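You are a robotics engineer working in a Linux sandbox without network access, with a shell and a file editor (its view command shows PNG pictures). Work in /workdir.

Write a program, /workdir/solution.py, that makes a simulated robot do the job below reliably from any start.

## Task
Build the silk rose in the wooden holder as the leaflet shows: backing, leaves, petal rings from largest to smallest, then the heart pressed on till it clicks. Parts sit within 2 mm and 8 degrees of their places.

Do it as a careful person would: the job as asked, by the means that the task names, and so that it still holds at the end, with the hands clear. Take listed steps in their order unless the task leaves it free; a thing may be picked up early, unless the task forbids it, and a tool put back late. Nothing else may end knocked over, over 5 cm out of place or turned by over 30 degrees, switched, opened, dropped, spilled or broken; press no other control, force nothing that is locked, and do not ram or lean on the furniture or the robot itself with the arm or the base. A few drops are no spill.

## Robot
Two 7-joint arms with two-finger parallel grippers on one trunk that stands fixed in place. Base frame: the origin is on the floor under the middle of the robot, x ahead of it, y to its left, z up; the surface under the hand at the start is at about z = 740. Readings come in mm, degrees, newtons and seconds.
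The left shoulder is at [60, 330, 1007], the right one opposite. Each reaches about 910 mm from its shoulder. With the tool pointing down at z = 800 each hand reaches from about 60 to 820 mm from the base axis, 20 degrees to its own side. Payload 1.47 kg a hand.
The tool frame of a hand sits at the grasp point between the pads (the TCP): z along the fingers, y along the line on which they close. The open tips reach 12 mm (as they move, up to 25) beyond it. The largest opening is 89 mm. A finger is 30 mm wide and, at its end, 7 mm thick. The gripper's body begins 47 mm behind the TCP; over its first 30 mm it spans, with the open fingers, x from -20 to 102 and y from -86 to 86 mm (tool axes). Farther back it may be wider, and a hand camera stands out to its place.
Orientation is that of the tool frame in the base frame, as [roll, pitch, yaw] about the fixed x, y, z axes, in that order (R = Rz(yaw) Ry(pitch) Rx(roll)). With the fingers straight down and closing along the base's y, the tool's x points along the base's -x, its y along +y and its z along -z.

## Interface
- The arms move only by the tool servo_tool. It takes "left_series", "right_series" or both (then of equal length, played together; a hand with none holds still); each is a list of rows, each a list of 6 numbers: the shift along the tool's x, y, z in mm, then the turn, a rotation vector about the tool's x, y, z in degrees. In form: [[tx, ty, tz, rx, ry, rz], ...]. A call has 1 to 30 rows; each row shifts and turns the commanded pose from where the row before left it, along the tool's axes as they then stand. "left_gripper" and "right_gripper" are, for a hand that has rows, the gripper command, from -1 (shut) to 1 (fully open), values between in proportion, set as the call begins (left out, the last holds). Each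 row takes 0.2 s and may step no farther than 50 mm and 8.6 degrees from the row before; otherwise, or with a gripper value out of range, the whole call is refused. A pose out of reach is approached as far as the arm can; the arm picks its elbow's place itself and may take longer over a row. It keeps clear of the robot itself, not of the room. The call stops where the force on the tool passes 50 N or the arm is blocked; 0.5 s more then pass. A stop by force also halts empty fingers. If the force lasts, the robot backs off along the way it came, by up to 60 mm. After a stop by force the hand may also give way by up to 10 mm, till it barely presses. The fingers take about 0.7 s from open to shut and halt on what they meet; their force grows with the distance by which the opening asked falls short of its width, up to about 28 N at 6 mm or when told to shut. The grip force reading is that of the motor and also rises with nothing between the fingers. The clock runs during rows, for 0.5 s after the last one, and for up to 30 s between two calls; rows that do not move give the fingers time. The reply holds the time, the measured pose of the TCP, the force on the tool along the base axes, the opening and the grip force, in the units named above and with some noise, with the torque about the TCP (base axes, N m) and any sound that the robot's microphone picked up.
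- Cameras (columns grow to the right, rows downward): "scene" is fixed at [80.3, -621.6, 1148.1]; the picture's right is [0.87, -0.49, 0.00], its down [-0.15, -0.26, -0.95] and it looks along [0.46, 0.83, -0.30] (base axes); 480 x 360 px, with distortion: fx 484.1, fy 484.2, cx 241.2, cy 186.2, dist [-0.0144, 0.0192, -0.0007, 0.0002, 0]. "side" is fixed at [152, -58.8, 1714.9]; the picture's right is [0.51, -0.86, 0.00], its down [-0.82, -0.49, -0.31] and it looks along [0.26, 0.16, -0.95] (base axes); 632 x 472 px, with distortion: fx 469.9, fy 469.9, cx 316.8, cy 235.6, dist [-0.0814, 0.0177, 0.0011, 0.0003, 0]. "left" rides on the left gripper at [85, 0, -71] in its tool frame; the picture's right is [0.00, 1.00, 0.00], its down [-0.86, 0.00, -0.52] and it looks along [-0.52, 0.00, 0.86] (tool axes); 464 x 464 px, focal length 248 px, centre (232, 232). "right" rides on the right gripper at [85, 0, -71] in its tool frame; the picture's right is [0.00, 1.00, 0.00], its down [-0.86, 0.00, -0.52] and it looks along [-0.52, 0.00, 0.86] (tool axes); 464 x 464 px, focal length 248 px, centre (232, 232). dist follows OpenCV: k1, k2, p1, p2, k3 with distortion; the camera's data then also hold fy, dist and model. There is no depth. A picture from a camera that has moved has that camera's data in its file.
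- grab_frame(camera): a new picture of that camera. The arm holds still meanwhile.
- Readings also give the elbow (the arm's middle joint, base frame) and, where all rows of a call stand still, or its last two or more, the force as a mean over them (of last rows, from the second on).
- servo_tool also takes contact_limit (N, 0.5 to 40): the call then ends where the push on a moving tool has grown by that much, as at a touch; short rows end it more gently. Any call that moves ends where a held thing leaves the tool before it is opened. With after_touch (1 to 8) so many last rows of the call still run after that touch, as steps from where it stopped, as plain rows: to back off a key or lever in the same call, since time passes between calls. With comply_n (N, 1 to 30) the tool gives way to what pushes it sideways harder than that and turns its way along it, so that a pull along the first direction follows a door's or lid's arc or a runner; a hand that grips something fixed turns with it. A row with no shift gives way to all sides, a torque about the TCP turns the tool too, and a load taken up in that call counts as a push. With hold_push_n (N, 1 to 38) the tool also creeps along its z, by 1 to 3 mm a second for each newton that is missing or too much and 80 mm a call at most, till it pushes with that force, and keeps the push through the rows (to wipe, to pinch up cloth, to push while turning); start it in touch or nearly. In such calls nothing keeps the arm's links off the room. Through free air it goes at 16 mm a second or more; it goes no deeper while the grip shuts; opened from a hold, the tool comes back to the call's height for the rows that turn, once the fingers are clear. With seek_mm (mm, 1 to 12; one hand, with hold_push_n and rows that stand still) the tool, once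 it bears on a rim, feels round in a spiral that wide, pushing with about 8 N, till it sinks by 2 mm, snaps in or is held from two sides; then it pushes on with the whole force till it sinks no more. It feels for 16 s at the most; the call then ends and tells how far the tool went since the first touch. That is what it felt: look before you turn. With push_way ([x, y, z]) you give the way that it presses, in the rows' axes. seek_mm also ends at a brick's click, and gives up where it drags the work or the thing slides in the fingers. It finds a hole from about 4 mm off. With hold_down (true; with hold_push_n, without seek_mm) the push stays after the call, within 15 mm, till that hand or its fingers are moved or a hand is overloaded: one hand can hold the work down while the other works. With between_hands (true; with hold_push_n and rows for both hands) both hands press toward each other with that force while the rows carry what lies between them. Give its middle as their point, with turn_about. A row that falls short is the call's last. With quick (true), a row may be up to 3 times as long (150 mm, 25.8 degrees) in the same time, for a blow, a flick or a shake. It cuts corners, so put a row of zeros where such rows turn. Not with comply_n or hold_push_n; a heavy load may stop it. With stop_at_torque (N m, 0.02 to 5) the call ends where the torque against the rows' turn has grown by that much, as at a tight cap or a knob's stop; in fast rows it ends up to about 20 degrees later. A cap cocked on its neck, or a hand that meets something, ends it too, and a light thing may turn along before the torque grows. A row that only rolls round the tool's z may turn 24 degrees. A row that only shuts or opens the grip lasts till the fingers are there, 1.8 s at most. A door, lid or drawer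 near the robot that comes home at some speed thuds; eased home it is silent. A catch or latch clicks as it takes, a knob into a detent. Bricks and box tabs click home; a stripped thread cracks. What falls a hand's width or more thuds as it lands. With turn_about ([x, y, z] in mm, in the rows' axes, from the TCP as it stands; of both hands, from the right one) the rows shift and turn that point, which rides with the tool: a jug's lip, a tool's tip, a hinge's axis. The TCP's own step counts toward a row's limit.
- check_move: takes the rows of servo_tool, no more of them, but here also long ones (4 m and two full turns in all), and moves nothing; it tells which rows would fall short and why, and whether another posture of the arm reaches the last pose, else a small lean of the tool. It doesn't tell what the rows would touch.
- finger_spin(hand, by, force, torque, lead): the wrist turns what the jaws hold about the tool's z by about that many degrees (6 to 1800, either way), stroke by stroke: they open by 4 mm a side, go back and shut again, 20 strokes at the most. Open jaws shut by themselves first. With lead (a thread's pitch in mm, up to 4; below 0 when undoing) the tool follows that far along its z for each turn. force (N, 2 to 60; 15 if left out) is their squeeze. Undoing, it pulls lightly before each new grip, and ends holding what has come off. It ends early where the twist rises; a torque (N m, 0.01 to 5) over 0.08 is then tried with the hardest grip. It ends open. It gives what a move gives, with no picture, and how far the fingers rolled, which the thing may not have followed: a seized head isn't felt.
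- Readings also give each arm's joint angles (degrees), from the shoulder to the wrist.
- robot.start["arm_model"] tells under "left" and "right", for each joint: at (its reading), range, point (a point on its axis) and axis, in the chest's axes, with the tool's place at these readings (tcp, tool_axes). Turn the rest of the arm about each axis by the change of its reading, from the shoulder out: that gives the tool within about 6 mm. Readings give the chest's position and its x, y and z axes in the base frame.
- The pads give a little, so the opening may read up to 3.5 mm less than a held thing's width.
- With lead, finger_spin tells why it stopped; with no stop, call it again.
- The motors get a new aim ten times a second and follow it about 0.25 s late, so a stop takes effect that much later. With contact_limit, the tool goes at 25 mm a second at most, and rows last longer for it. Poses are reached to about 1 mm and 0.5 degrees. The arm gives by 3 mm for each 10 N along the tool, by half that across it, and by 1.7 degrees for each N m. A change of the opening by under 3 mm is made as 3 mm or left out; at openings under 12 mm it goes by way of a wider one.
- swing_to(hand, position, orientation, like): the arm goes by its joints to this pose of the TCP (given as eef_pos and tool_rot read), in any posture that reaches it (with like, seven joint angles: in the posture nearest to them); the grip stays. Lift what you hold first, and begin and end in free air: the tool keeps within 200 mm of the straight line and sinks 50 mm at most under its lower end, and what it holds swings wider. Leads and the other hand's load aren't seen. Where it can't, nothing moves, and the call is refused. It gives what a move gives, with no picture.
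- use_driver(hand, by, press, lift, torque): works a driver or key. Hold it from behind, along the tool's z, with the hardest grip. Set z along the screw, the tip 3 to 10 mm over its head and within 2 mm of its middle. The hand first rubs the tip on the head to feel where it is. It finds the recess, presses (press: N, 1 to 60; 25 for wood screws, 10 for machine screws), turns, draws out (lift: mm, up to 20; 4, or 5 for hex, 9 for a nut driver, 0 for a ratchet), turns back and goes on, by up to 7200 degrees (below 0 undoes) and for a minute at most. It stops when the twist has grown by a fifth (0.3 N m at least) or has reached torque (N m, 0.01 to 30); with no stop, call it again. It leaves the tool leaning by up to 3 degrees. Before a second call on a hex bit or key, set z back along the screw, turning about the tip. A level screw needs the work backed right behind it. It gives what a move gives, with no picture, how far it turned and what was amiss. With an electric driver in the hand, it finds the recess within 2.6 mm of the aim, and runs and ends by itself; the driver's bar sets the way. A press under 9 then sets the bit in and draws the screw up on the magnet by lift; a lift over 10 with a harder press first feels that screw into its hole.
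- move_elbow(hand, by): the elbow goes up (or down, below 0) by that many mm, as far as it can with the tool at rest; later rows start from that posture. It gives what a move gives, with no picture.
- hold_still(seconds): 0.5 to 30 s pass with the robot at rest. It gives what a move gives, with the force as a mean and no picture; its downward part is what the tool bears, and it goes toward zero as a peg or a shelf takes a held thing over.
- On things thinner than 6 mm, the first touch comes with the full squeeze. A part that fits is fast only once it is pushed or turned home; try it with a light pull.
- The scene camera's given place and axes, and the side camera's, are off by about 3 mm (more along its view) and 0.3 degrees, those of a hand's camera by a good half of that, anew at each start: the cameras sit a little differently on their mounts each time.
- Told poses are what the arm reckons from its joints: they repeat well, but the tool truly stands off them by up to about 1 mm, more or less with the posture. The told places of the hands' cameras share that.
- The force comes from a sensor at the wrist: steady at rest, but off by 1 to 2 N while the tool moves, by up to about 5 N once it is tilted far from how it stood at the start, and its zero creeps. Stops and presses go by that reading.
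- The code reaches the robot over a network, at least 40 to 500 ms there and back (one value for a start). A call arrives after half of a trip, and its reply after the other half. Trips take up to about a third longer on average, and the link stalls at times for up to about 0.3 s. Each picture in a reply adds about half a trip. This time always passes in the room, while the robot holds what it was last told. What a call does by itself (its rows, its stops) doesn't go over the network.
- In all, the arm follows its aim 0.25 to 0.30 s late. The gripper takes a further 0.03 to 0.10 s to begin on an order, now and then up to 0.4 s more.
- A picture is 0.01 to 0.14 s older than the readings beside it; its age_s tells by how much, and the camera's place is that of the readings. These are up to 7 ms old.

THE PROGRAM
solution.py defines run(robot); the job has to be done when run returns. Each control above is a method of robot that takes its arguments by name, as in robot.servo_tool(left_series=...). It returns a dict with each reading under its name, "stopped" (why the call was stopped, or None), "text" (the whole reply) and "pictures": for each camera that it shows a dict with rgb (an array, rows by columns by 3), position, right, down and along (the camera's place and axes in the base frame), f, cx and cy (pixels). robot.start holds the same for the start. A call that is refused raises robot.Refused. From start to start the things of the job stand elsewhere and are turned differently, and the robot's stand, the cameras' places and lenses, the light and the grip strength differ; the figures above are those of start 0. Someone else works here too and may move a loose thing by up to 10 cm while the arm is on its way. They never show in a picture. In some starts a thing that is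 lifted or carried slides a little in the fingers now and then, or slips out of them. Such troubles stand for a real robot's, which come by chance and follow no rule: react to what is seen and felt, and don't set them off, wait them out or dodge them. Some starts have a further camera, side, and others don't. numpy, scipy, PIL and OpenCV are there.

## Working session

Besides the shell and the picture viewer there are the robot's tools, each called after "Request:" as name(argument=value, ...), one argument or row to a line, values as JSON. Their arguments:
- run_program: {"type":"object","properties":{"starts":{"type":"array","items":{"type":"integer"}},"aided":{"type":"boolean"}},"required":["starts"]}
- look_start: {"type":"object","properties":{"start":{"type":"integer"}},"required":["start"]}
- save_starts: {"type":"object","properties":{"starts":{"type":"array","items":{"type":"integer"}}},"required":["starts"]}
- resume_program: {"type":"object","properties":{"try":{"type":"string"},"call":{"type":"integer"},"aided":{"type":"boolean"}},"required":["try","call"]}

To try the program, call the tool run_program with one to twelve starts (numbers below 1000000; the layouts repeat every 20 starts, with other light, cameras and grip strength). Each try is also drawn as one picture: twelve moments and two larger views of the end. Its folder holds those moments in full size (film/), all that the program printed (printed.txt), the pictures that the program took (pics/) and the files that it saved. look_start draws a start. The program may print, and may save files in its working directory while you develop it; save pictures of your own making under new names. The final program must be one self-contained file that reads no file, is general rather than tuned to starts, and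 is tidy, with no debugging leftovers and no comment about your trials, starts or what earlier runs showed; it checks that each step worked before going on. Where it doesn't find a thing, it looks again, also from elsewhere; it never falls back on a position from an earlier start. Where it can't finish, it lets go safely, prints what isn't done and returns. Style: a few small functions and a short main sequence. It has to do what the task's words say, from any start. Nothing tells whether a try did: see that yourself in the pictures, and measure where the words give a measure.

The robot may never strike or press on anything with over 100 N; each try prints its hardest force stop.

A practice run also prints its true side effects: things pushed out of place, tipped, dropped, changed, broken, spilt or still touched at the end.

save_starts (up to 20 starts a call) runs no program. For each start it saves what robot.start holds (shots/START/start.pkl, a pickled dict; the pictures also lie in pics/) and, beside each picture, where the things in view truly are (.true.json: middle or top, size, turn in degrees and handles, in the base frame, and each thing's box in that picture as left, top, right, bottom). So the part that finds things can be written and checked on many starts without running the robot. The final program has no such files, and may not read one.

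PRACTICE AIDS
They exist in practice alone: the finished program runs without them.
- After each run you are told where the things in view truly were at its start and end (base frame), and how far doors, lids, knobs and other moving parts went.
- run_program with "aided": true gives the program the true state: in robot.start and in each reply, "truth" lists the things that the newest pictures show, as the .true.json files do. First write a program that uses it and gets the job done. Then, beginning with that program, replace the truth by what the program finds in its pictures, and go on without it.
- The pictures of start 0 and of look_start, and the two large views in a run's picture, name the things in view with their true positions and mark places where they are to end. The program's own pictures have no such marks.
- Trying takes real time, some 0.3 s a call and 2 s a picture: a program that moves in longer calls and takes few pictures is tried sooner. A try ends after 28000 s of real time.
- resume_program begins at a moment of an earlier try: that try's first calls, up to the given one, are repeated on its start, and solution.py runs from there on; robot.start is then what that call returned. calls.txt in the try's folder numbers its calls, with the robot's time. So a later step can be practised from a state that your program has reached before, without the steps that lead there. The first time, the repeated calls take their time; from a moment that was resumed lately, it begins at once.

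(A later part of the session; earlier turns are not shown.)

Request:
run_program(
  starts=[2,4,5,6,7,8,9,10,11,12],
  aided=true,
)

```text
start 2: the program ran to its end; ended at 722 s after 335 calls; force stops 0; side effects: none; picture: runs/012_start2/film.png
truly, at the start (base frame, mm): brooch backing middle [337.0, 117.0, 760.0], turned -171.0 degrees; leaf collar middle [433.0, 331.0, 747.0], turned 21.0 degrees; largest petal ring middle [624.0, -265.0, 750.0], turned -124.0 degrees; large petal ring middle [558.0, 177.0, 752.0], turned -11.0 degrees; medium petal ring middle [507.0, -171.0, 753.0], turned -120.0 degrees; smallish petal ring middle [591.0, 305.0, 754.0], turned -81.0 degrees; small petal ring middle [357.0, -79.0, 754.0], turned 34.0 degrees; smallest petal ring middle [397.0, 24.0, 753.0], turned -151.0 degrees; rose heart middle [466.0, 211.0, 750.0], turned -42.0 degrees; leaflet middle [741.0, 50.0, 873.0], turned -90.0 degrees; large yellow ribbon reel middle [762.0, -400.0, 753.0], turned -70.0 degrees
truly, at the end (base frame, mm): brooch backing middle [517.0, 51.0, 785.0], turned -166.0 degrees; leaf collar middle [525.0, 38.0, 780.0], turned 29.0 degrees; largest petal ring middle [517.0, 52.0, 785.0], turned -164.0 degrees; large petal ring middle [517.0, 51.0, 791.0], turned -18.0 degrees; medium petal ring middle [517.0, 51.0, 795.0], turned -90.0 degrees; smallish petal ring middle [517.0, 51.0, 799.0], turned -90.0 degrees; small petal ring middle [517.0, 51.0, 802.0], turned 0.0 degrees; smallest petal ring middle [517.0, 51.0, 805.0], turned 151.0 degrees; rose heart middle [517.0, 51.0, 812.0], turned 113.0 degrees; brown stock box middle [762.0, 500.0, 769.0], turned -91.0 degrees; large yellow ribbon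 reel middle [762.0, -400.0, 753.0], turned -70.0 degrees
 there? 0 [-0.2 -0.   0.3] 0.72
[213]   grip right head -81 room 60 width 39.5 40.3
[216]   held [1.3 0.8 0.3] yaw -1.0 tilt 0.6 0.74 40.3 [481.9 -25.3 826.6] yaw 19.2 tilt 1.2 [([481.0, -27.0, 841.0], 1.0, 1, [826.0, 855.0])]
[216]   post area 83
[216]   aim [-0.1  0.7]
[219]   lowered [ 0.2 -0.3  7.1] entry 16.5 [0.5, 0.6, 0.7]
[220]     [([517.0, 49.0, 810.0], 1.0, 1, [795.0, 824.0])]
[225]     after [([517.0, 50.0, 802.0], 1.0, 0, [788.0, 816.0])]
[230] smallest petal ring [397.2  24.1 740.6] yaw 75.9 tilt 0.1 0.79 moved 1 [([397.0, 24.0, 753.0], -151.0, 0, [740.0, 767.0])]
[233]   there? 25 [ 0.4  0.  -0.1] 0.65
[235]   there? 0 [ 0.6  0.  -0.1] 0.58
[236]   grip left head 166 room 20 width 31.5 32.0
[239]   held [-0.2 -1.1  0.3] yaw -1.0 tilt 1.0 0.75 32.0 [491.8 130.6 825. ] yaw 17.1 tilt 0.8 [([491.0, 132.0, 838.0], 150.0, 0, [824.0, 851.0])]
[239]   post area 42
[239]   aim [-1.3  0.2]
[244]   lowered [-0.2 -0.4  5.9] entry 13.5 [0.6, -0.2, 1.3]
[245]     [([516.0, 52.0, 809.0], 151.0, 1, [796.0, 823.0])]
[250]     after [([516.0, 51.0, 805.0], 150.0, 0, [791.0, 818.0])]
[254] heart [454.3 222.  748.9] yaw 111.3 tilt 90.1 0.86 moved 0 [([466.0, 211.0, 750.0], -42.0, 92, [739.0, 761.0])]
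[257]   there? 25 [-0.4  0.4  0.2] 0.80
[259]   there? 0 [-0.2  0.   0.5] 0.57
[260]   grip left head 136 room 29 width 17.8 20.5
[263]   laid [443.4 219.9 749. ] yaw 13.5 tilt 89.8 head 180 0.6
[269] heart [444.1 223.  748.6] yaw 48.2 tilt 89.9 0.85 moved 3 [([460.0, 222.0, 750.0], 79.0, 92, [738.0, 763.0])]
[273]   there? 25 [-1.   0.1  0.6] 0.55
[275]   there? 0 [ 1.2  0.  -0.1] 0.21
[276]   grip left head 178 room 44 width 17.7 19.4
[282]   laid [438.6 220.4 740.3] yaw -70.4 tilt 0.4 head 110 0.3
[294] heart [438.7 222.3 740. ] yaw -13.5 tilt 0.3 0.84 moved 2 [([439.0, 222.0, 756.0], 95.0, 0, [740.0, 772.0])]
[300]   there? 25 [-0.1 -0.8  0. ] 0.78
[302]   there? 0 [ 0.  -1.2  0.1] 0.68
[303]   grip left head 107 room 43 width 17.5 19.1
[309]   held [ 1.  -0.5 -0.5] yaw -5.3 tilt 0.3 0.61 19.1 [476.7 122.6 822.5] yaw -5.5 tilt 0.2 [([476.0, 123.0, 839.0], 108.0, 0, [822.0, 855.0])]
[309]   post area 33
[309]   aim [-1.3  1.3]
[313]   lowered [ 0.7 -0.8  0.8] entry 8.5 [0.0, -0.4, 1.8]
[314]     [([516.0, 51.0, 813.0], 113.0, 0, [797.0, 829.0])]
[319]     after [([516.0, 51.0, 813.0], 113.0, 0, [797.0, 829.0])]
[331]    ! ['heard: snap']
[331] pressed 11 [0.6 0.1 0.9] [ 0.9  0.  -0.5]
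[333]     after [([517.0, 51.0, 812.0], 113.0, 0, [796.0, 828.0])]
[335] DONE

start 4: the program crashed; ended at 27 s after 14 calls; force stops 0; side effects: none; picture: runs/012_start4/film.png
truly, at the start (base frame, mm): brooch backing middle [372.0, -132.0, 760.0], turned -155.0 degrees; leaf collar middle [343.0, 189.0, 747.0], turned 154.0 degrees; largest petal ring middle [554.0, -301.0, 750.0], turned -102.0 degrees; large petal ring middle [284.0, 23.0, 752.0], turned -160.0 degrees; medium petal ring middle [362.0, -219.0, 753.0], turned 102.0 degrees; smallish petal ring middle [467.0, 313.0, 754.0], turned -162.0 degrees; small petal ring middle [405.0, -326.0, 754.0], turned -142.0 degrees; smallest petal ring middle [305.0, -325.0, 753.0], turned 109.0 degrees; rose heart middle [435.0, -175.0, 750.0], turned -137.0 degrees; leaflet middle [641.0, 0.0, 873.0], turned -90.0 degrees; large yellow ribbon reel middle [662.0, -450.0, 753.0], turned -70.0 degrees
truly, at the end (base frame, mm): brooch backing middle [372.0, -132.0, 760.0], turned -155.0 degrees; leaf collar middle [343.0, 189.0, 747.0], turned 154.0 degrees; largest petal ring middle [554.0, -301.0, 750.0], turned -102.0 degrees; large petal ring middle [284.0, 23.0, 752.0], turned -160.0 degrees; medium petal ring middle [362.0, -219.0, 753.0], turned 102.0 degrees; smallish petal ring middle [467.0, 313.0, 754.0], turned -162.0 degrees; small petal ring middle [405.0, -326.0, 754.0], turned -142.0 degrees; smallest petal ring middle [305.0, -325.0, 753.0], turned 109.0 degrees; rose heart middle [435.0, -175.0, 750.0], turned -137.0 degrees; brown stock box middle [662.0, 450.0, 769.0], turned -91.0 degrees; large yellow ribbon reel middle [662.0, -450.0, 753.0], turned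 -70.0 degrees
[1] short [ 5.  -4.3 13.1] [-0.3  0.  11.4] [ 400.  -428.4  940. ] -90.0 [-140.3, -115.9, 40.2, 129.6, 79.5, 143.8, 175.4]
survey: the right hand did not arrive: out of reach
[7] short [284.4  52.1 -23.9] [-2.3 19.  11.3] [ 397.8 -134.   984.2] -90.0 [-140.1, -115.7, 39.4, 129.5, 78.7, 145.4, 175.3]
survey: the right hand did not arrive: out of reach
[13] short [274.1  51.7 -16.6] [-2.4 18.  11.3] [ 397.8 -134.   984.2] -90.0 [-140.0, -115.6, 38.3, 129.3, 77.9, 147.3, 175.2]
survey: the right hand did not arrive: out of reach
[14] short [-14.9  -3.6  17.6] [-0.4 -2.1 11. ] [ 400.  -428.4  940. ] -90.0 [-140.1, -115.6, 38.4, 129.4, 77.8, 147.2, 175.4]
survey: the right hand did not arrive: out of reach
Traceback (most recent call last):
  File "solution.py", line 896, in run
    persist(Bench.survey, bench)
    ~~~~~~~^^^^^^^^^^^^^^^^^^^^^
  File "solution.py", line 890, in persist
    raise Retry(f"{step.__name__} failed six times")
<run_path>.Retry: survey failed six times

start 5: the program ran to its end; ended at 700 s after 430 calls; force stops 0; side effects: none; picture: runs/012_start5/film.png
truly, at the start (base frame, mm): brooch backing middle [470.0, 500.0, 760.0], turned -134.0 degrees; leaf collar middle [364.0, 459.0, 747.0], turned -68.0 degrees; largest petal ring middle [496.0, -163.0, 750.0], turned -18.0 degrees; large petal ring middle [392.0, 194.0, 752.0], turned 131.0 degrees; medium petal ring middle [380.0, -142.0, 753.0], turned -6.0 degrees; smallish petal ring middle [270.0, 247.0, 754.0], turned 169.0 degrees; small petal ring middle [380.0, 36.0, 754.0], turned -101.0 degrees; smallest petal ring middle [266.0, 70.0, 753.0], turned 101.0 degrees; rose heart middle [260.0, 0.0, 750.0], turned -85.0 degrees; leaflet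 middle [644.0, 133.0, 873.0], turned -89.0 degrees; large yellow ribbon reel middle [662.0, -350.0, 753.0], turned -70.0 degrees
truly, at the end (base frame, mm): brooch backing middle [417.0, 100.0, 785.0], turned -135.0 degrees; leaf collar middle [403.0, 99.0, 780.0], turned -90.0 degrees; largest petal ring middle [417.0, 99.0, 785.0], turned -19.0 degrees; large petal ring middle [418.0, 100.0, 791.0], turned 127.0 degrees; medium petal ring middle [417.0, 100.0, 795.0], turned -16.0 degrees; smallish petal ring middle [417.0, 99.0, 799.0], turned -178.0 degrees; small petal ring middle [417.0, 99.0, 802.0], turned -88.0 degrees; smallest petal ring middle [417.0, 100.0, 805.0], turned 150.0 degrees; rose heart middle [417.0, 100.0, 812.0], turned 44.0 degrees; brown stock box middle [662.0, 550.0, 769.0], turned -91.0 degrees; large yellow ribbon reel middle [662.0, -350.0, 753.0], turned -70.0 degrees
5, 0.2]
[304]     [([417.0, 100.0, 805.0], 179.0, 2, [790.0, 820.0])]
[309]     after [([417.0, 100.0, 799.0], -179.0, 0, [785.0, 813.0])]
[319] small petal ring [357.   10.5 739.3] yaw 97.8 tilt 0.1 0.92 moved 1 [([357.0, 10.0, 754.0], -102.0, 0, [740.0, 768.0])]
[325]   there? 25 [-0.6  0.1 -0.1] 0.70
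[327]   there? 0 [-0.5  0.2 -0.2] 0.64
[328]   grip left head 53 room 29 width 39.5 39.9
[334]   held [-0.5  0.6  0.4] yaw -2.5 tilt 1.6 0.82 39.9 [452.4 176.  826.9] yaw 107.4 tilt 1.1 [([453.0, 177.0, 841.0], -90.0, 0, [827.0, 855.0])]
[334]   post area 80
[334]   aim [-1.7  1. ]
[341]   lowered [ 0.3 -0.4  6.5] entry 16.5 [-0.8, 0.5, 0.1]
[342]     [([417.0, 101.0, 809.0], -87.0, 2, [794.0, 823.0])]
[347]     after [([417.0, 101.0, 802.0], -87.0, 0, [788.0, 816.0])]
[352] smallest petal ring [265.5  69.3 740.4] yaw 92.2 tilt 0.2 0.72 moved 2 [([266.0, 70.0, 753.0], 101.0, 0, [740.0, 767.0])]
[355]   there? 25 [ 0.5 -0.  -0.2] 0.68
[357]   there? 0 [ 0.4 -0.2 -0.2] 0.66
[358]   grip left head 122 room 22 width 31.5 32.1
[361]   held [-0.7 -1.2 -0.6] yaw -3.8 tilt 0.5 0.78 32.1 [336.1 117.8 825.5] yaw 134.0 tilt 0.8 [([335.0, 118.0, 839.0], 146.0, 0, [825.0, 852.0])]
[361]   post area 77
[361]   aim [-1.3  1.3]
[369]   lowered [ 0.3 -0.6  6.4] entry 13.5 [-0.2, 1.5, 0.0]
[370]     [([417.0, 101.0, 811.0], 151.0, 1, [797.0, 824.0])]
[375]     after [([417.0, 101.0, 805.0], 150.0, 0, [791.0, 818.0])]
[379] heart [257.8  16.3 748.5] yaw 85.7 tilt 90.0 0.91 moved 0 [([260.0, 0.0, 750.0], -85.0, 92, [739.0, 761.0])]
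[382]   there? 25 [-0.4  0.1  0.5] 0.77
[384]   there? 0 [-0.2  0.5  0.6] 0.55
[385]   grip left head 94 room 64 width 17.7 20.1
[388]   laid [277.5 -90.6 739.8] yaw -120.0 tilt 0.3 head 60 -0.3
[395] heart [278.8 -87.5 739.7] yaw -8.7 tilt 0.2 0.84 moved 3 [([279.0, -88.0, 756.0], 61.0, 0, [740.0, 772.0])]
[398]   there? 25 [0.1 0.3 0.1] 0.83
[400]   there? 0 [0.3 0.6 0.1] 0.63
[401]   grip right head -99 room 68 width 17.5 19.5
[404]   held [0.8 1.1 0.1] yaw 1.0 tilt 0.4 0.67 19.5 [376.6  26.2 823.5] yaw -29.1 tilt 0.6 [([375.0, 26.0, 840.0], 40.0, 0, [824.0, 856.0])]
[404]   post area 51
[404]   aim [-0.1  0.7]
[415]   lowered [0.1 0.3 2.1] entry 8.5 [-0.5, -0.7, 1.2]
[416]     [([417.0, 100.0, 814.0], 39.0, 0, [798.0, 830.0])]
[421]     after [([417.0, 100.0, 813.0], 44.0, 0, [797.0, 829.0])]
[427]    ! ['heard: snap']
[427] pressed 8 [-0.6  0.3  1.1] [-0.   0.1 -0.4]
[429]     after [([417.0, 100.0, 812.0], 44.0, 0, [796.0, 828.0])]
[430] DONE

start 6: the program ran to its end; ended at 607 s after 352 calls; force stops 0; side effects: none; picture: runs/012_start6/film.png
truly, at the start (base frame, mm): brooch backing middle [447.0, -30.0, 760.0], turned -133.0 degrees; leaf collar middle [290.0, 302.0, 747.0], turned -25.0 degrees; largest petal ring middle [432.0, -137.0, 750.0], turned 138.0 degrees; large petal ring middle [389.0, 154.0, 752.0], turned -16.0 degrees; medium petal ring middle [283.0, 70.0, 753.0], turned 88.0 degrees; smallish petal ring middle [460.0, 288.0, 754.0], turned -145.0 degrees; small petal ring middle [501.0, 173.0, 754.0], turned 76.0 degrees; smallest petal ring middle [260.0, 162.0, 753.0], turned -86.0 degrees; rose heart middle [364.0, 3.0, 750.0], turned 157.0 degrees; leaflet middle [641.0, 96.0, 873.0], turned -90.0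 degrees; large yellow ribbon reel middle [662.0, -350.0, 753.0], turned -70.0 degrees
truly, at the end (base frame, mm): brooch backing middle [417.0, 101.0, 785.0], turned -136.0 degrees; leaf collar middle [402.0, 102.0, 780.0], turned -94.0 degrees; largest petal ring middle [418.0, 101.0, 785.0], turned 121.0 degrees; large petal ring middle [417.0, 100.0, 791.0], turned -23.0 degrees; medium petal ring middle [417.0, 101.0, 795.0], turned 123.0 degrees; smallish petal ring middle [417.0, 101.0, 799.0], turned 179.0 degrees; small petal ring middle [417.0, 101.0, 802.0], turned 179.0 degrees; smallest petal ring middle [417.0, 100.0, 805.0], turned -111.0 degrees; rose heart middle [417.0, 101.0, 812.0], turned 129.0 degrees; brown stock box middle [662.0, 550.0, 769.0], turned -91.0 degrees; large yellow ribbon reel middle [662.0, -350.0, 753.0], turned -70.0 degrees
there? 0 [-0.4 -0.4 -0. ] 0.59
[237]   grip left head 50 room 8 width 39.5 40.0
[240]   held [-1.6  1.8 -0.3] yaw 0.9 tilt 0.5 0.80 40.0 [344.4 139.7 825.6] yaw -162.2 tilt 0.5 [([343.0, 140.0, 840.0], 177.0, 0, [826.0, 854.0])]
[240]   post area 59
[240]   aim [1.  0.4]
[250]   lowered [-0.1 -0.2  5.5] entry 16.5 [0.9, 0.4, 0.3]
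[251]     [([416.0, 101.0, 808.0], 176.0, 1, [794.0, 823.0])]
[256]     after [([417.0, 101.0, 802.0], 176.0, 0, [788.0, 816.0])]
[260] smallest petal ring [260.8 161.9 740.4] yaw 21.3 tilt 0.2 0.77 moved 1 [([260.0, 162.0, 753.0], -86.0, 0, [740.0, 767.0])]
[263]   there? 25 [ 0.3 -0.5 -0. ] 0.78
[265]   there? 0 [ 0.  -0.6 -0.1] 0.65
[266]   grip left head 111 room 45 width 31.5 31.7
[269]   held [ 3.1 -1.2  1.2] yaw -2.7 tilt 3.9 0.76 31.3 [396.8 181.1 827.1] yaw 12.4 tilt 3.4 [([395.0, 182.0, 840.0], -94.0, 5, [825.0, 855.0])]
[269]   post area 63
[269]   aim [ 0.4 -0.1]
[273]   lowered [ 0.2 -0.   8.1] entry 13.5 [0.9, -0.2, -0.1]
[274]     [([417.0, 101.0, 812.0], -91.0, 2, [798.0, 826.0])]
[279]     after [([417.0, 101.0, 805.0], -111.0, 0, [791.0, 818.0])]
[284] heart [378.1  -4.  748.6] yaw -11.0 tilt 90.0 0.92 moved 1 [([364.0, 3.0, 750.0], 157.0, 92, [739.0, 761.0])]
[288]   there? 25 [ 0.  -0.3  0. ] 0.87
[290]   there? 0 [0.4 0.4 0.2] 0.64
[291]   grip right head -205 room 11 width 17.8 19.4
[294]   laid [368.8 -12.5 748.7] yaw 26.1 tilt 90.1 head -80 0.2
[300] heart [367.  -13.3 748.6] yaw 81.9 tilt 90.1 0.90 moved 2 [([370.0, -29.0, 750.0], -157.0, 92, [738.0, 763.0])]
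[306]   there? 25 [-0.  1.  0.] 0.77
[308]   there? 0 [0.2 1.1 0.3] 0.64
[309]   grip right head -80 room 48 width 17.7 19.1
[312]   laid [350.3 -45.7 740.9] yaw -60.4 tilt 0.1 head -60 0.9
[318] heart [348.3 -45.4 739.2] yaw 3.1 tilt 0.1 0.84 moved 2 [([349.0, -45.0, 756.0], 135.0, 0, [740.0, 772.0])]
[321]   there? 25 [ 0.4  0.6 -0. ] 0.64
[323]   there? 0 [0.3 0.5 0. ] 0.46
[324]   grip right head -117 room 26 width 17.5 19.1
[327]   held [ 1.2 -0.2 -0.2] yaw 4.1 tilt 0.4 0.55 19.1 [370.6  29.4 822.7] yaw 1.0 tilt 0.4 [([370.0, 30.0, 839.0], 129.0, 0, [823.0, 855.0])]
[327]   post area 84
[327]   aim [0.1 0.9]
[335]   lowered [-0.2 -0.2  1.9] entry 8.5 [-0.2, 0.0, 1.0]
[336]     [([417.0, 101.0, 814.0], 125.0, 1, [798.0, 830.0])]
[341]     after [([417.0, 101.0, 813.0], 129.0, 0, [797.0, 829.0])]
[349]    ! ['heard: snap']
[349] pressed 11 [0.6 0.1 0.6] [ 0.8 -0.1 -0.8]
[351]     after [([417.0, 101.0, 812.0], 129.0, 0, [796.0, 828.0])]
[352] DONE

start 7: the program ran to its end; ended at 548 s after 361 calls; force stops 0; side effects: none; picture: runs/012_start7/film.png
truly, at the start (base frame, mm): brooch backing middle [339.0, 187.0, 760.0], turned -158.0 degrees; leaf collar middle [423.0, 339.0, 747.0], turned -97.0 degrees; largest petal ring middle [406.0, -169.0, 750.0], turned -9.0 degrees; large petal ring middle [446.0, 178.0, 752.0], turned -39.0 degrees; medium petal ring middle [374.0, -13.0, 753.0], turned -9.0 degrees; smallish petal ring middle [503.0, 465.0, 754.0], turned 78.0 degrees; small petal ring middle [512.0, -279.0, 754.0], turned 49.0 degrees; smallest petal ring middle [485.0, -60.0, 753.0], turned -53.0 degrees; rose heart middle [473.0, 86.0, 750.0], turned 168.0 degrees; leaflet middle [695.0, 54.0, 873.0], turned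 -90.0 degrees
truly, at the end (base frame, mm): brooch backing middle [517.0, 100.0, 785.0], turned -159.0 degrees; leaf collar middle [502.0, 99.0, 780.0], turned -88.0 degrees; largest petal ring middle [516.0, 98.0, 785.0], turned -18.0 degrees; large petal ring middle [517.0, 99.0, 791.0], turned -18.0 degrees; medium petal ring middle [517.0, 100.0, 795.0], turned -16.0 degrees; smallish petal ring middle [517.0, 99.0, 799.0], turned 98.0 degrees; small petal ring middle [517.0, 99.0, 802.0], turned 2.0 degrees; smallest petal ring middle [516.0, 99.0, 805.0], turned -90.0 degrees; rose heart middle [517.0, 100.0, 812.0], turned 101.0 degrees; brown stock box middle [762.0, 550.0, 769.0], turned -91.0 degrees; large yellow ribbon reel middle [762.0, -350.0, 753.0], turned -70.0 degrees
 0.68
[243]   there? 0 [0.3 0.3 0.5] 0.60
[244]   grip right head -66 room 65 width 39.5 40.4
[247]   held [0.5 1.3 1.2] yaw -1.8 tilt 1.1 0.63 40.4 [480.7  25.9 825.3] yaw 18.2 tilt 0.7 [([482.0, 25.0, 839.0], 0.0, 0, [824.0, 853.0])]
[247]   post area 62
[247]   aim [0.4 0.4]
[253]   lowered [ 0.3 -0.1  6.8] entry 16.5 [0.7, 0.2, 0.5]
[254]     [([517.0, 99.0, 808.0], 2.0, 1, [793.0, 822.0])]
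[259]     after [([517.0, 99.0, 802.0], 1.0, 0, [788.0, 816.0])]
[263] smallest petal ring [483.5 -59.4 740.6] yaw 57.6 tilt 0.1 0.80 moved 1 [([485.0, -60.0, 753.0], -53.0, 0, [740.0, 767.0])]
[266]   there? 25 [ 0.2  0.6 -0.2] 0.71
[268]   there? 0 [ 0.3 -0.1 -0.1] 0.63
[269]   grip right head -92 room 24 width 31.5 31.6
[272]   held [1.6 1.3 0.2] yaw -3.7 tilt 1.0 0.74 31.6 [461.5  37.  826.2] yaw 14.0 tilt 0.9 [([461.0, 36.0, 839.0], -93.0, 0, [825.0, 852.0])]
[272]   post area 57
[272]   aim [ 0.5 -0.4]
[283]   lowered [0.7 0.2 6.2] entry 13.5 [0.6, 0.1, 0.1]
[284]     [([517.0, 99.0, 810.0], -89.0, 1, [796.0, 823.0])]
[289]     after [([516.0, 99.0, 805.0], -90.0, 0, [791.0, 818.0])]
[293] heart [457.7 -18.1 749.2] yaw 174.3 tilt 90.0 0.88 moved 0 [([460.0, -2.0, 750.0], 151.0, 92, [738.0, 762.0])]
[297]   there? 25 [-0.  -0.1  0.2] 0.86
[299]   there? 0 [0.2 0.  0.4] 0.62
[300]   grip right head -97 room 9 width 17.8 20.0
[303]   laid [446.  -17.6 749.3] yaw 3.3 tilt 89.8 head -230 0.9
[310] heart [447.  -18.1 749.4] yaw 107.3 tilt 90.0 0.89 moved 1 [([459.0, -30.0, 750.0], 28.0, 92, [738.0, 763.0])]
[313]   there? 25 [-0.4  0.8  0.2] 0.82
[315]   there? 0 [-0.4  1.   0.4] 0.71
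[316]   grip right head -50 room 15 width 17.7 19.6
[319]   laid [435.6 -30.5 740.9] yaw -59.9 tilt 0.3 head -60 0.8
[325] heart [434.4 -29.6 739.7] yaw 2.5 tilt 0.1 0.83 moved 2 [([436.0, -29.0, 756.0], 108.0, 0, [740.0, 772.0])]
[328]   there? 25 [-0.1  0.6 -0. ] 0.64
[330]   there? 0 [ 0.4  0.2 -0. ] 0.66
[331]   grip right head -118 room 25 width 17.5 19.2
[334]   held [ 0.5  0.3 -0.1] yaw 4.0 tilt 1.4 0.58 19.2 [474.1  27.1 822.1] yaw 4.2 tilt 1.3 [([475.0, 27.0, 839.0], 106.0, 1, [823.0, 855.0])]
[334]   post area 54
[334]   aim [-0.2 -0.5]
[340]   lowered [-0.  -0.   0.9] entry 8.5 [2.0, 0.3, 0.9]
[341]     [([517.0, 100.0, 814.0], 101.0, 1, [797.0, 830.0])]
[346]     after [([517.0, 100.0, 813.0], 101.0, 0, [797.0, 829.0])]
[358]    ! ['heard: snap']
[358] pressed 8 [-0.2 -0.7  1. ] [ 0.7 -1.1 -0.6]
[360]     after [([517.0, 100.0, 812.0], 101.0, 0, [796.0, 828.0])]
[361] DONE

start 8: the program crashed; ended at 781 s after 425 calls; force stops 0; side effects: none; picture: runs/012_start8/film.png
truly, at the start (base frame, mm): brooch backing middle [357.0, 239.0, 760.0], turned -90.0 degrees; leaf collar middle [395.0, 76.0, 747.0], turned 120.0 degrees; largest petal ring middle [488.0, -235.0, 750.0], turned 41.0 degrees; large petal ring middle [523.0, 319.0, 752.0], turned -104.0 degrees; medium petal ring middle [436.0, -117.0, 753.0], turned -103.0 degrees; smallish petal ring middle [619.0, 425.0, 754.0], turned -104.0 degrees; small petal ring middle [568.0, 125.0, 754.0], turned -5.0 degrees; smallest petal ring middle [362.0, -88.0, 753.0], turned 68.0 degrees; rose heart middle [512.0, 220.0, 750.0], turned 44.0 degrees; leaflet middle [720.0, 137.0, 873.0], turned -87.0 degrees
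truly, at the end (base frame, mm): brooch backing middle [516.0, 100.0, 785.0], turned -95.0 degrees; leaf collar middle [524.0, 87.0, 780.0], turned 30.0 degrees; largest petal ring middle [517.0, 99.0, 785.0], turned 54.0 degrees; large petal ring middle [516.0, 100.0, 791.0], turned -91.0 degrees; medium petal ring middle [516.0, 100.0, 795.0], turned -17.0 degrees; smallish petal ring middle [516.0, 100.0, 799.0], turned -89.0 degrees; small petal ring middle [516.0, 99.0, 802.0], turned 1.0 degrees; smallest petal ring middle [517.0, 100.0, 805.0], turned 31.0 degrees; rose heart middle [418.0, 189.0, 750.0], turned 129.0 degrees; leaflet middle [720.0, 137.0, 873.0], turned -87.0 degrees; large yellow ribbon reel middle [762.0, -350.0, 753.0], turned -70.0 degrees
w -110.3 tilt 90.1 0.90 moved 1 [([512.0, 220.0, 750.0], 44.0, 92, [739.0, 761.0])]
[340]   there? 25 [-0.2 -0.2 -0.1] 0.71
[342]   there? 0 [-0.6  0.2  0. ] 0.19
mount: the heart has moved
[354] survey missing [] low 0.83
[354] holder [517.9  99.6 740. ] yaw 0.0 tilt 0.0 leaflet [[ 640.1  -78.4  740. ]
 [ 765.4  343.6 1001. ]] 319
[359] heart [502.4 209.3 748.8] yaw -122.0 tilt 90.1 0.88 moved 1 [([512.0, 220.0, 750.0], 44.0, 92, [739.0, 761.0])]
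[362]   there? 25 [ 0.1 -0.  -0. ] 0.64
[364]   there? 0 [-0.2  0.2  0.1] 0.26
[365]   grip left head 43 room 13 width 17.8 19.6
[367]    ! ['stopped in row 13 (left hand): the held thing left the tool; the commanded pose is now the measured one']
[367] short [ 1.4  2.6 84.5] [  0.   -0.2 -19.4] [511.4 215.7 782.9] 130.0 [19.6, 6.9, -5.8, 126.3, 1.2, 46.7, -56.4]
mount: the left hand did not arrive: stopped in row 13 (left hand): the held thing left the tool; the commanded pose is now the measured one
[381] survey missing [] low 0.82
[381] holder [517.9  99.6 740. ] yaw 0.0 tilt 0.0 leaflet [[ 640.1  -78.4  740. ]
 [ 765.6  345.6 1001. ]] 319
[386] heart [412.4 198.  748.8] yaw 42.7 tilt 89.9 0.71 moved 1 [([427.0, 195.0, 750.0], -98.0, 92, [738.0, 762.0])]
[389]   there? 25 [ 0.  -0.7  0.3] 0.62
[391]   there? 0 [ 0.  -0.7  0.4] 0.42
[392]   grip left head 171 room 24 width 17.8 19.6
[395]   laid [429.1 199.7 748.8] yaw -113.9 tilt 89.6 head 40 0.5
[401] heart [430.9 199.4 749. ] yaw -162.8 tilt 90.0 0.74 moved 2 [([418.0, 189.0, 750.0], 129.0, 92, [739.0, 761.0])]
[404]   there? 25 [-1.8 -0.4  0.2] 0.52
[406]   there? 0 [-3.1 -2.   0.1] 0.34
mount: the heart has moved
[415] survey missing [] low 0.75
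[415] holder [517.9  99.6 740. ] yaw 0.0 tilt 0.0 leaflet [[ 640.2  -78.4  740. ]
 [ 765.7  345.6 1001. ]] 319
[420] heart [431.1 199.5 748.9] yaw 31.8 tilt 90.1 0.74 moved 1 [([418.0, 189.0, 750.0], 129.0, 92, [739.0, 761.0])]
[423]   there? 25 [-2.  -0.3  0.3] 0.45
[425]   there? 0 [-2.6 -2.1 -0.1] 0.19
mount: the heart has moved
Traceback (most recent call last):
  File "solution.py", line 902, in run
    persist(mount, bench, part)
    ~~~~~~~^^^^^^^^^^^^^^^^^^^^
  File "solution.py", line 890, in persist
    raise Retry(f"{step.__name__} failed six times")
<run_path>.Retry: mount failed six times

start 9: the program ran to its end; ended at 585 s after 327 calls; force stops 0; side effects: none; picture: runs/012_start9/film.png
truly, at the start (base frame, mm): brooch backing middle [379.0, -118.0, 760.0], turned -65.0 degrees; leaf collar middle [418.0, 400.0, 747.0], turned 77.0 degrees; largest petal ring middle [646.0, -256.0, 750.0], turned -80.0 degrees; large petal ring middle [344.0, 1.0, 752.0], turned 83.0 degrees; medium petal ring middle [479.0, -227.0, 753.0], turned 124.0 degrees; smallish petal ring middle [473.0, 272.0, 754.0], turned 8.0 degrees; small petal ring middle [496.0, 147.0, 754.0], turned -157.0 degrees; smallest petal ring middle [378.0, -188.0, 753.0], turned 132.0 degrees; rose heart middle [426.0, 23.0, 750.0], turned 167.0 degrees; leaflet middle [666.0, 48.0, 873.0], turned -93.0 degrees
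truly, at the end (base frame, mm): brooch backing middle [467.0, 50.0, 785.0], turned -92.0 degrees; leaf collar middle [475.0, 36.0, 780.0], turned 28.0 degrees; largest petal ring middle [467.0, 50.0, 785.0], turned -93.0 degrees; large petal ring middle [468.0, 50.0, 791.0], turned 126.0 degrees; medium petal ring middle [467.0, 49.0, 795.0], turned 126.0 degrees; smallish petal ring middle [467.0, 50.0, 799.0], turned 1.0 degrees; small petal ring middle [467.0, 50.0, 802.0], turned -179.0 degrees; smallest petal ring middle [466.0, 50.0, 805.0], turned 153.0 degrees; rose heart middle [467.0, 50.0, 812.0], turned 130.0 degrees; brown stock box middle [712.0, 500.0, 769.0], turned -91.0 degrees; large yellow ribbon reel middle [712.0, -400.0, 753.0], turned -70.0 degrees
 0.3, 0.3]
[215]     [([467.0, 51.0, 805.0], 0.0, 0, [791.0, 819.0])]
[220]     after [([467.0, 51.0, 799.0], 1.0, 0, [785.0, 813.0])]
[224] small petal ring [496.7 147.1 739.6] yaw 42.8 tilt 0.2 0.90 moved 1 [([496.0, 147.0, 754.0], -157.0, 0, [740.0, 768.0])]
[227]   there? 25 [ 0.1 -0.7  0.2] 0.70
[229]   there? 0 [-0.1 -1.   0.3] 0.58
[230]   grip left head 88 room 22 width 39.5 40.3
[233]   held [-0.1 -2.6  0.8] yaw -1.1 tilt 0.6 0.77 40.3 [502.7 125.1 826.9] yaw 18.9 tilt 0.7 [([502.0, 127.0, 840.0], -180.0, 1, [826.0, 854.0])]
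[233]   post area 45
[233]   aim [ 1.8 -0.1]
[239]   lowered [-0.6 -0.2  6.9] entry 16.5 [-0.2, 0.2, 0.3]
[240]     [([467.0, 52.0, 808.0], -179.0, 0, [794.0, 823.0])]
[245]     after [([468.0, 52.0, 802.0], -179.0, 0, [788.0, 816.0])]
[250] smallest petal ring [ 378.3 -187.4  740.3] yaw -0.9 tilt 0.2 0.81 moved 0 [([378.0, -188.0, 753.0], 132.0, 0, [740.0, 767.0])]
[253]   there? 25 [ 0.2  0.2 -0. ] 0.77
[255]   there? 0 [ 0.1  0.4 -0.1] 0.68
[256]   grip right head -91 room 78 width 31.5 31.7
[259]   held [-0.1  1.3  0. ] yaw -2.4 tilt 0.3 0.81 31.7 [492.8 -28.8 825.4] yaw 15.5 tilt 0.3 [([493.0, -30.0, 838.0], 151.0, 0, [824.0, 851.0])]
[259]   post area 39
[259]   aim [0.1 1. ]
[265]   lowered [-0.1  0.2  6.8] entry 13.5 [-0.2, 0.2, 1.2]
[266]     [([467.0, 50.0, 810.0], 153.0, 1, [797.0, 824.0])]
[271]     after [([467.0, 50.0, 805.0], 152.0, 0, [791.0, 818.0])]
[275] heart [440.3 -41.3 748.9] yaw 4.5 tilt 90.1 0.88 moved 1 [([425.0, -39.0, 750.0], 91.0, 92, [738.0, 763.0])]
[278]   there? 25 [ 1.5 -0.9  0.2] 0.78
[280]   there? 0 [ 1.7 -1.3  0.4] 0.71
[281]   grip right head -192 room 12 width 17.7 19.5
[285]   laid [406.6 -99.  740.7] yaw -59.9 tilt 0.0 head -60 0.6
[291] heart [405.  -98.2 739.4] yaw 2.3 tilt 0.3 0.77 moved 2 [([406.0, -98.0, 756.0], 137.0, 0, [740.0, 772.0])]
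[294]   there? 25 [0.9 0.4 0.1] 0.58
[296]   there? 0 [1.3 0.6 0.1] 0.46
[297]   grip right head -118 room 26 width 17.5 19.1
[300]   held [ 0.4  0.8 -0.1] yaw 1.8 tilt 1.1 0.44 19.1 [424.1 -22.4 821.6] yaw 1.9 tilt 1.0 [([424.0, -23.0, 838.0], 135.0, 0, [822.0, 855.0])]
[300]   post area 42
[300]   aim [ 0.4 -0.5]
[304]   lowered [0.1 0.5 1.4] entry 8.5 [-0.5, 0.3, 1.4]
[305]     [([468.0, 50.0, 814.0], 133.0, 1, [798.0, 831.0])]
[310]     after [([467.0, 49.0, 813.0], 130.0, 0, [797.0, 829.0])]
[324]    ! ['heard: snap']
[324] pressed 8 [0.2 0.  0.7] [ 0.6 -0.4 -0.6]
[326]     after [([467.0, 50.0, 812.0], 130.0, 0, [796.0, 828.0])]
[327] DONE

start 10: the program crashed; ended at 405 s after 151 calls; force stops 0; side effects: none; picture: runs/012_start10/film.png
truly, at the start (base frame, mm): brooch backing middle [275.0, 276.0, 760.0], turned 20.0 degrees; leaf collar middle [381.0, 157.0, 747.0], turned -93.0 degrees; largest petal ring middle [388.0, -289.0, 750.0], turned -5.0 degrees; large petal ring middle [332.0, -27.0, 752.0], turned 146.0 degrees; medium petal ring middle [305.0, -165.0, 753.0], turned -50.0 degrees; smallish petal ring middle [522.0, 253.0, 754.0], turned 138.0 degrees; small petal ring middle [467.0, -127.0, 754.0], turned -72.0 degrees; smallest petal ring middle [464.0, -201.0, 753.0], turned 15.0 degrees; rose heart middle [454.0, -11.0, 750.0], turned -167.0 degrees; leaflet middle [649.0, -60.0, 873.0], turned -90.0 degrees
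truly, at the end (base frame, mm): brooch backing middle [417.0, -49.0, 785.0], turned 17.0 degrees; leaf collar middle [381.0, 157.0, 747.0], turned -93.0 degrees; largest petal ring middle [388.0, -289.0, 750.0], turned -5.0 degrees; large petal ring middle [276.0, -22.0, 752.0], turned 146.0 degrees; medium petal ring middle [305.0, -165.0, 753.0], turned -50.0 degrees; smallish petal ring middle [522.0, 253.0, 754.0], turned 138.0 degrees; small petal ring middle [356.0, 59.0, 754.0], turned -73.0 degrees; smallest petal ring middle [464.0, -201.0, 753.0], turned 15.0 degrees; rose heart middle [455.0, 58.0, 750.0], turned -89.0 degrees; large yellow ribbon reel middle [662.0, -500.0, 753.0], turned -70.0 degrees; leaflet middle [649.0, -60.0, 873.0], turned -90.0 degrees; brown stock box middle [662.0, 400.0, 769.0], turned -91.0 degrees
ight head -152 room 14 width 72.3 73.2
[44]   laid [276.9 -21.5 740.4] yaw 46.0 tilt 0.3 head -152 0.4
[46] clear away small petal ring 9
[50] small petal ring [ 467.7 -126.5  739. ] yaw 37.9 tilt 0.1 0.90 moved 2 [([467.0, -127.0, 754.0], -72.0, 0, [740.0, 768.0])]
[53]   there? 25 [-0.1  0.1  0.1] 0.79
[55]   there? 0 [-0.3 -0.1  0.1] 0.66
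[56]   grip right head -97 room 20 width 39.5 40.0
[59]   laid [357.2  59.4 738.5] yaw 37.9 tilt 0.1 head -97 -1.6
[61] clear away heart 0
[65] heart [471.   -6.6 748.5] yaw -162.6 tilt 90.0 0.87 moved 1 [([454.0, -11.0, 750.0], -167.0, 92, [739.0, 761.0])]
[68]   there? 25 [-0.8  0.3  0.1] 0.54
[70]   there? 0 [-0.9  0.6  0.2] 0.48
[71]   grip right head -169 room 5 width 17.8 20.0
[74]   laid [472.2  62.5 749.2] yaw 9.4 tilt 90.1 head -169 0.8
[82] backing [276.1 276.6 739.5] yaw 0.0 tilt 0.0 0.89 moved 2 [([275.0, 276.0, 760.0], 20.0, 0, [740.0, 779.0])]
[86]   there? 25 [-0.4 -0.   0.1] 0.87
[88]   there? 0 [-0.2 -0.1  0. ] 0.68
[89]   grip left head 120 room 78 width 5.4 4.8
[92]   held [ 0.8  0.9 -1. ] yaw 0.1 tilt 0.1 0.65 4.8 [375.5  24.8 823.2] yaw 0.1 tilt 0.7 [([375.0, 24.0, 842.0], 17.0, 1, [822.0, 862.0])]
[92]   aim [-0.2  0.1]
[99]   lowered [0.2 0.5 0.7] entry 3 [0.7, -0.3, 1.1]
[100]     [([417.0, -49.0, 785.0], 17.0, 0, [765.0, 805.0])]
[105]     after [([417.0, -49.0, 785.0], 17.0, 0, [765.0, 805.0])]
mount: the leaf collar is no longer where it was
[118] survey missing [] low 0.69
[118] holder [418.1 -49.5 740. ] yaw 0.0 tilt 0.0 leaflet [[ 557.7 -265.5  740. ]
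 [ 713.    64.5 1001. ]] 342
mount: the leaf collar is no longer where it was
[132] survey missing [] low 0.72
[132] holder [418.1 -49.5 740. ] yaw 0.0 tilt 0.0 leaflet [[ 557.2 -265.5  740. ]
 [ 713.    74.5 1001. ]] 342
mount: the leaf collar is no longer where it was
[146] survey missing [] low 0.74
[146] holder [418.1 -49.5 740. ] yaw 0.0 tilt 0.0 leaflet [[ 557.6 -265.5  740. ]
 [ 713.4   64.5 1001. ]] 342
mount: the leaf collar is no longer where it was
Traceback (most recent call last):
  File "solution.py", line 902, in run
    persist(mount, bench, part)
    ~~~~~~~^^^^^^^^^^^^^^^^^^^^
  File "solution.py", line 890, in persist
    raise Retry(f"{step.__name__} failed six times")
<run_path>.Retry: mount failed six times

start 11: the program crashed; ended at 345 s after 129 calls; force stops 0; side effects: none; picture: runs/012_start11/film.png
truly, at the start (base frame, mm): brooch backing middle [479.0, -98.0, 760.0], turned 151.0 degrees; leaf collar middle [414.0, 379.0, 747.0], turned -124.0 degrees; largest petal ring middle [518.0, -208.0, 750.0], turned 140.0 degrees; large petal ring middle [396.0, 28.0, 752.0], turned -95.0 degrees; medium petal ring middle [386.0, -210.0, 753.0], turned -70.0 degrees; smallish petal ring middle [367.0, 122.0, 754.0], turned -49.0 degrees; small petal ring middle [365.0, 226.0, 754.0], turned 0.0 degrees; smallest petal ring middle [555.0, 169.0, 753.0], turned -67.0 degrees; rose heart middle [566.0, 103.0, 750.0], turned -123.0 degrees; large yellow ribbon reel middle [762.0, -350.0, 753.0], turned -70.0 degrees; leaflet middle [713.0, 197.0, 873.0], turned -93.0 degrees
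truly, at the end (base frame, mm): brooch backing middle [479.0, -98.0, 760.0], turned 151.0 degrees; leaf collar middle [414.0, 379.0, 747.0], turned -124.0 degrees; largest petal ring middle [518.0, -208.0, 750.0], turned 140.0 degrees; large petal ring middle [396.0, 28.0, 752.0], turned -95.0 degrees; medium petal ring middle [386.0, -210.0, 753.0], turned -70.0 degrees; smallish petal ring middle [367.0, 122.0, 754.0], turned -49.0 degrees; small petal ring middle [365.0, 226.0, 754.0], turned 0.0 degrees; smallest petal ring middle [516.0, 210.0, 753.0], turned -67.0 degrees; rose heart middle [566.0, 103.0, 750.0], turned -123.0 degrees; leaflet middle [713.0, 197.0, 873.0], turned -93.0 degrees; large yellow ribbon reel middle [762.0, -350.0, 753.0], turned -70.0 degrees
g ['holder', 'smallish petal ring', 'smallest petal ring', 'heart'] low 0.55
[21] survey missing ['holder', 'heart'] low 0.54
[31] survey missing ['heart'] low 0.52
[31] holder [515.9  99.1 740. ] yaw 0.0 tilt 0.0 leaflet [[ 602.9  -16.9  740. ]
 [ 780.5  417.1 1001. ]] 346
[40] cal left [-2.7  0.4  2.3] [516.5  99.4 740. ] yaw 0.0 tilt 0.0 0.76
[50] cal right [-1.6  0.5  3.2] [516.1 100.1 740. ] yaw 0.0 tilt 0.0 0.84
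[50] clear away smallest petal ring 1
[55] smallest petal ring [554.5 167.7 740.8] yaw 38.8 tilt 0.1 0.78 moved 1 [([555.0, 169.0, 753.0], -67.0, 0, [740.0, 767.0])]
[58]   there? 25 [ 0.3  0.4 -0.1] 0.64
[60]   there? 0 [ 0.7 -0.3 -0. ] 0.61
[61]   grip left head 129 room 14 width 31.5 32.0
[64]   laid [516.2 209.3 741.1] yaw 38.9 tilt 0.5 head 128 -1.2
clear_away: the heart was not found
[79] survey missing [] low 0.74
[79] holder [516.1 100.1 740. ] yaw 0.0 tilt 0.0 leaflet [[ 605.   -11.9  740. ]
 [ 781.8  416.1 1001. ]] 319
[79] clear away heart 0
[84] heart [574.  115.6 748.5] yaw 148.5 tilt 90.0 0.76 moved 1 [([566.0, 103.0, 750.0], -123.0, 92, [739.0, 761.0])]
[87]   there? 25 [-0.2  0.2  0.1] 0.51
[89]   there? 0 [1.3 0.  0.3] 0.18
clear_away: the heart has moved
[98] survey missing [] low 0.79
[98] holder [516.1 100.1 740. ] yaw 0.0 tilt 0.0 leaflet [[ 605.2  -13.9  740. ]
 [ 781.8  416.1 1001. ]] 317
[98] clear away heart 0
[103] heart [574.6 115.9 748.7] yaw 116.8 tilt 90.0 0.67 moved 1 [([566.0, 103.0, 750.0], -123.0, 92, [739.0, 761.0])]
[107]   there? 25 [-0.4 -0.1  0.1] 0.39
[109]   there? 0 [ 0.6 -0.4  0.3] 0.19
clear_away: the heart has moved
[118] survey missing [] low 0.78
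[118] holder [516.1 100.1 740. ] yaw 0.0 tilt 0.0 leaflet [[ 604.9  -13.9  740. ]
 [ 781.9  416.1 1001. ]] 302
[118] clear away heart 0
[124] heart [574.1 115.5 748.7] yaw 28.6 tilt 90.0 0.76 moved 1 [([566.0, 103.0, 750.0], -123.0, 92, [739.0, 761.0])]
[127]   there? 25 [0.8 0.4 0.2] 0.44
[129]   there? 0 [0.7 0.1 0.4] 0.19
clear_away: the heart has moved
Traceback (most recent call last):
  File "solution.py", line 900, in run
    persist(clear_away, bench, part)
    ~~~~~~~^^^^^^^^^^^^^^^^^^^^^^^^^
  File "solution.py", line 890, in persist
    raise Retry(f"{step.__name__} failed six times")
<run_path>.Retry: clear_away failed six times

start 12: the program crashed; ended at 26 s after 14 calls; force stops 0; side effects: none; picture: runs/012_start12/film.png
truly, at the start (base frame, mm): brooch backing middle [489.0, -83.0, 760.0], turned -118.0 degrees; leaf collar middle [372.0, 175.0, 747.0], turned 159.0 degrees; largest petal ring middle [534.0, -340.0, 750.0], turned 128.0 degrees; large petal ring middle [340.0, -34.0, 752.0], turned -117.0 degrees; medium petal ring middle [365.0, -256.0, 753.0], turned 44.0 degrees; smallish petal ring middle [524.0, 265.0, 754.0], turned -41.0 degrees; small petal ring middle [482.0, -170.0, 754.0], turned 150.0 degrees; smallest petal ring middle [238.0, -209.0, 753.0], turned -71.0 degrees; rose heart middle [312.0, -336.0, 750.0], turned -104.0 degrees; leaflet middle [640.0, -29.0, 873.0], turned -87.0 degrees; large yellow ribbon reel middle [662.0, -500.0, 753.0], turned -70.0 degrees
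truly, at the end (base frame, mm): brooch backing middle [489.0, -83.0, 760.0], turned -118.0 degrees; leaf collar middle [372.0, 175.0, 747.0], turned 159.0 degrees; largest petal ring middle [534.0, -340.0, 750.0], turned 128.0 degrees; large petal ring middle [340.0, -34.0, 752.0], turned -117.0 degrees; medium petal ring middle [365.0, -256.0, 753.0], turned 44.0 degrees; smallish petal ring middle [524.0, 265.0, 754.0], turned -41.0 degrees; small petal ring middle [482.0, -170.0, 754.0], turned 150.0 degrees; smallest petal ring middle [238.0, -209.0, 753.0], turned -71.0 degrees; rose heart middle [312.0, -336.0, 750.0], turned -104.0 degrees; brown stock box middle [662.0, 400.0, 769.0], turned -91.0 degrees; large yellow ribbon reel middle [662.0, -500.0, 753.0], turned -70.0 degrees
[1] short [0.7 0.6 7.5] [ 0.  -0.   6.5] [ 400.  -477.7  940. ] -90.0 [-147.1, -115.9, 41.6, 129.0, 82.0, 142.9, 175.2]
survey: the right hand did not arrive: out of reach
[7] short [284.2  30.1 -30.6] [-1.2 19.2  6. ] [ 398.  -183.3  984.2] -90.0 [-146.7, -115.9, 40.7, 129.0, 81.0, 144.3, 175.6]
survey: the right hand did not arrive: out of reach
[13] short [273.8  31.8 -23.7] [-1.4 18.2  6.4] [ 398.  -183.3  984.2] -90.0 [-146.4, -115.7, 40.0, 128.8, 80.0, 145.9, 175.1]
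survey: the right hand did not arrive: out of reach
[14] short [-17.8   1.3  11.4] [-0.3 -1.9  6. ] [ 400.  -477.7  940. ] -90.0 [-146.6, -115.5, 40.2, 128.7, 80.1, 145.7, 175.4]
survey: the right hand did not arrive: out of reach
Traceback (most recent call last):
  File "solution.py", line 896, in run
    persist(Bench.survey, bench)
    ~~~~~~~^^^^^^^^^^^^^^^^^^^^^
  File "solution.py", line 890, in persist
    raise Retry(f"{step.__name__} failed six times")
<run_path>.Retry: survey failed six times
```

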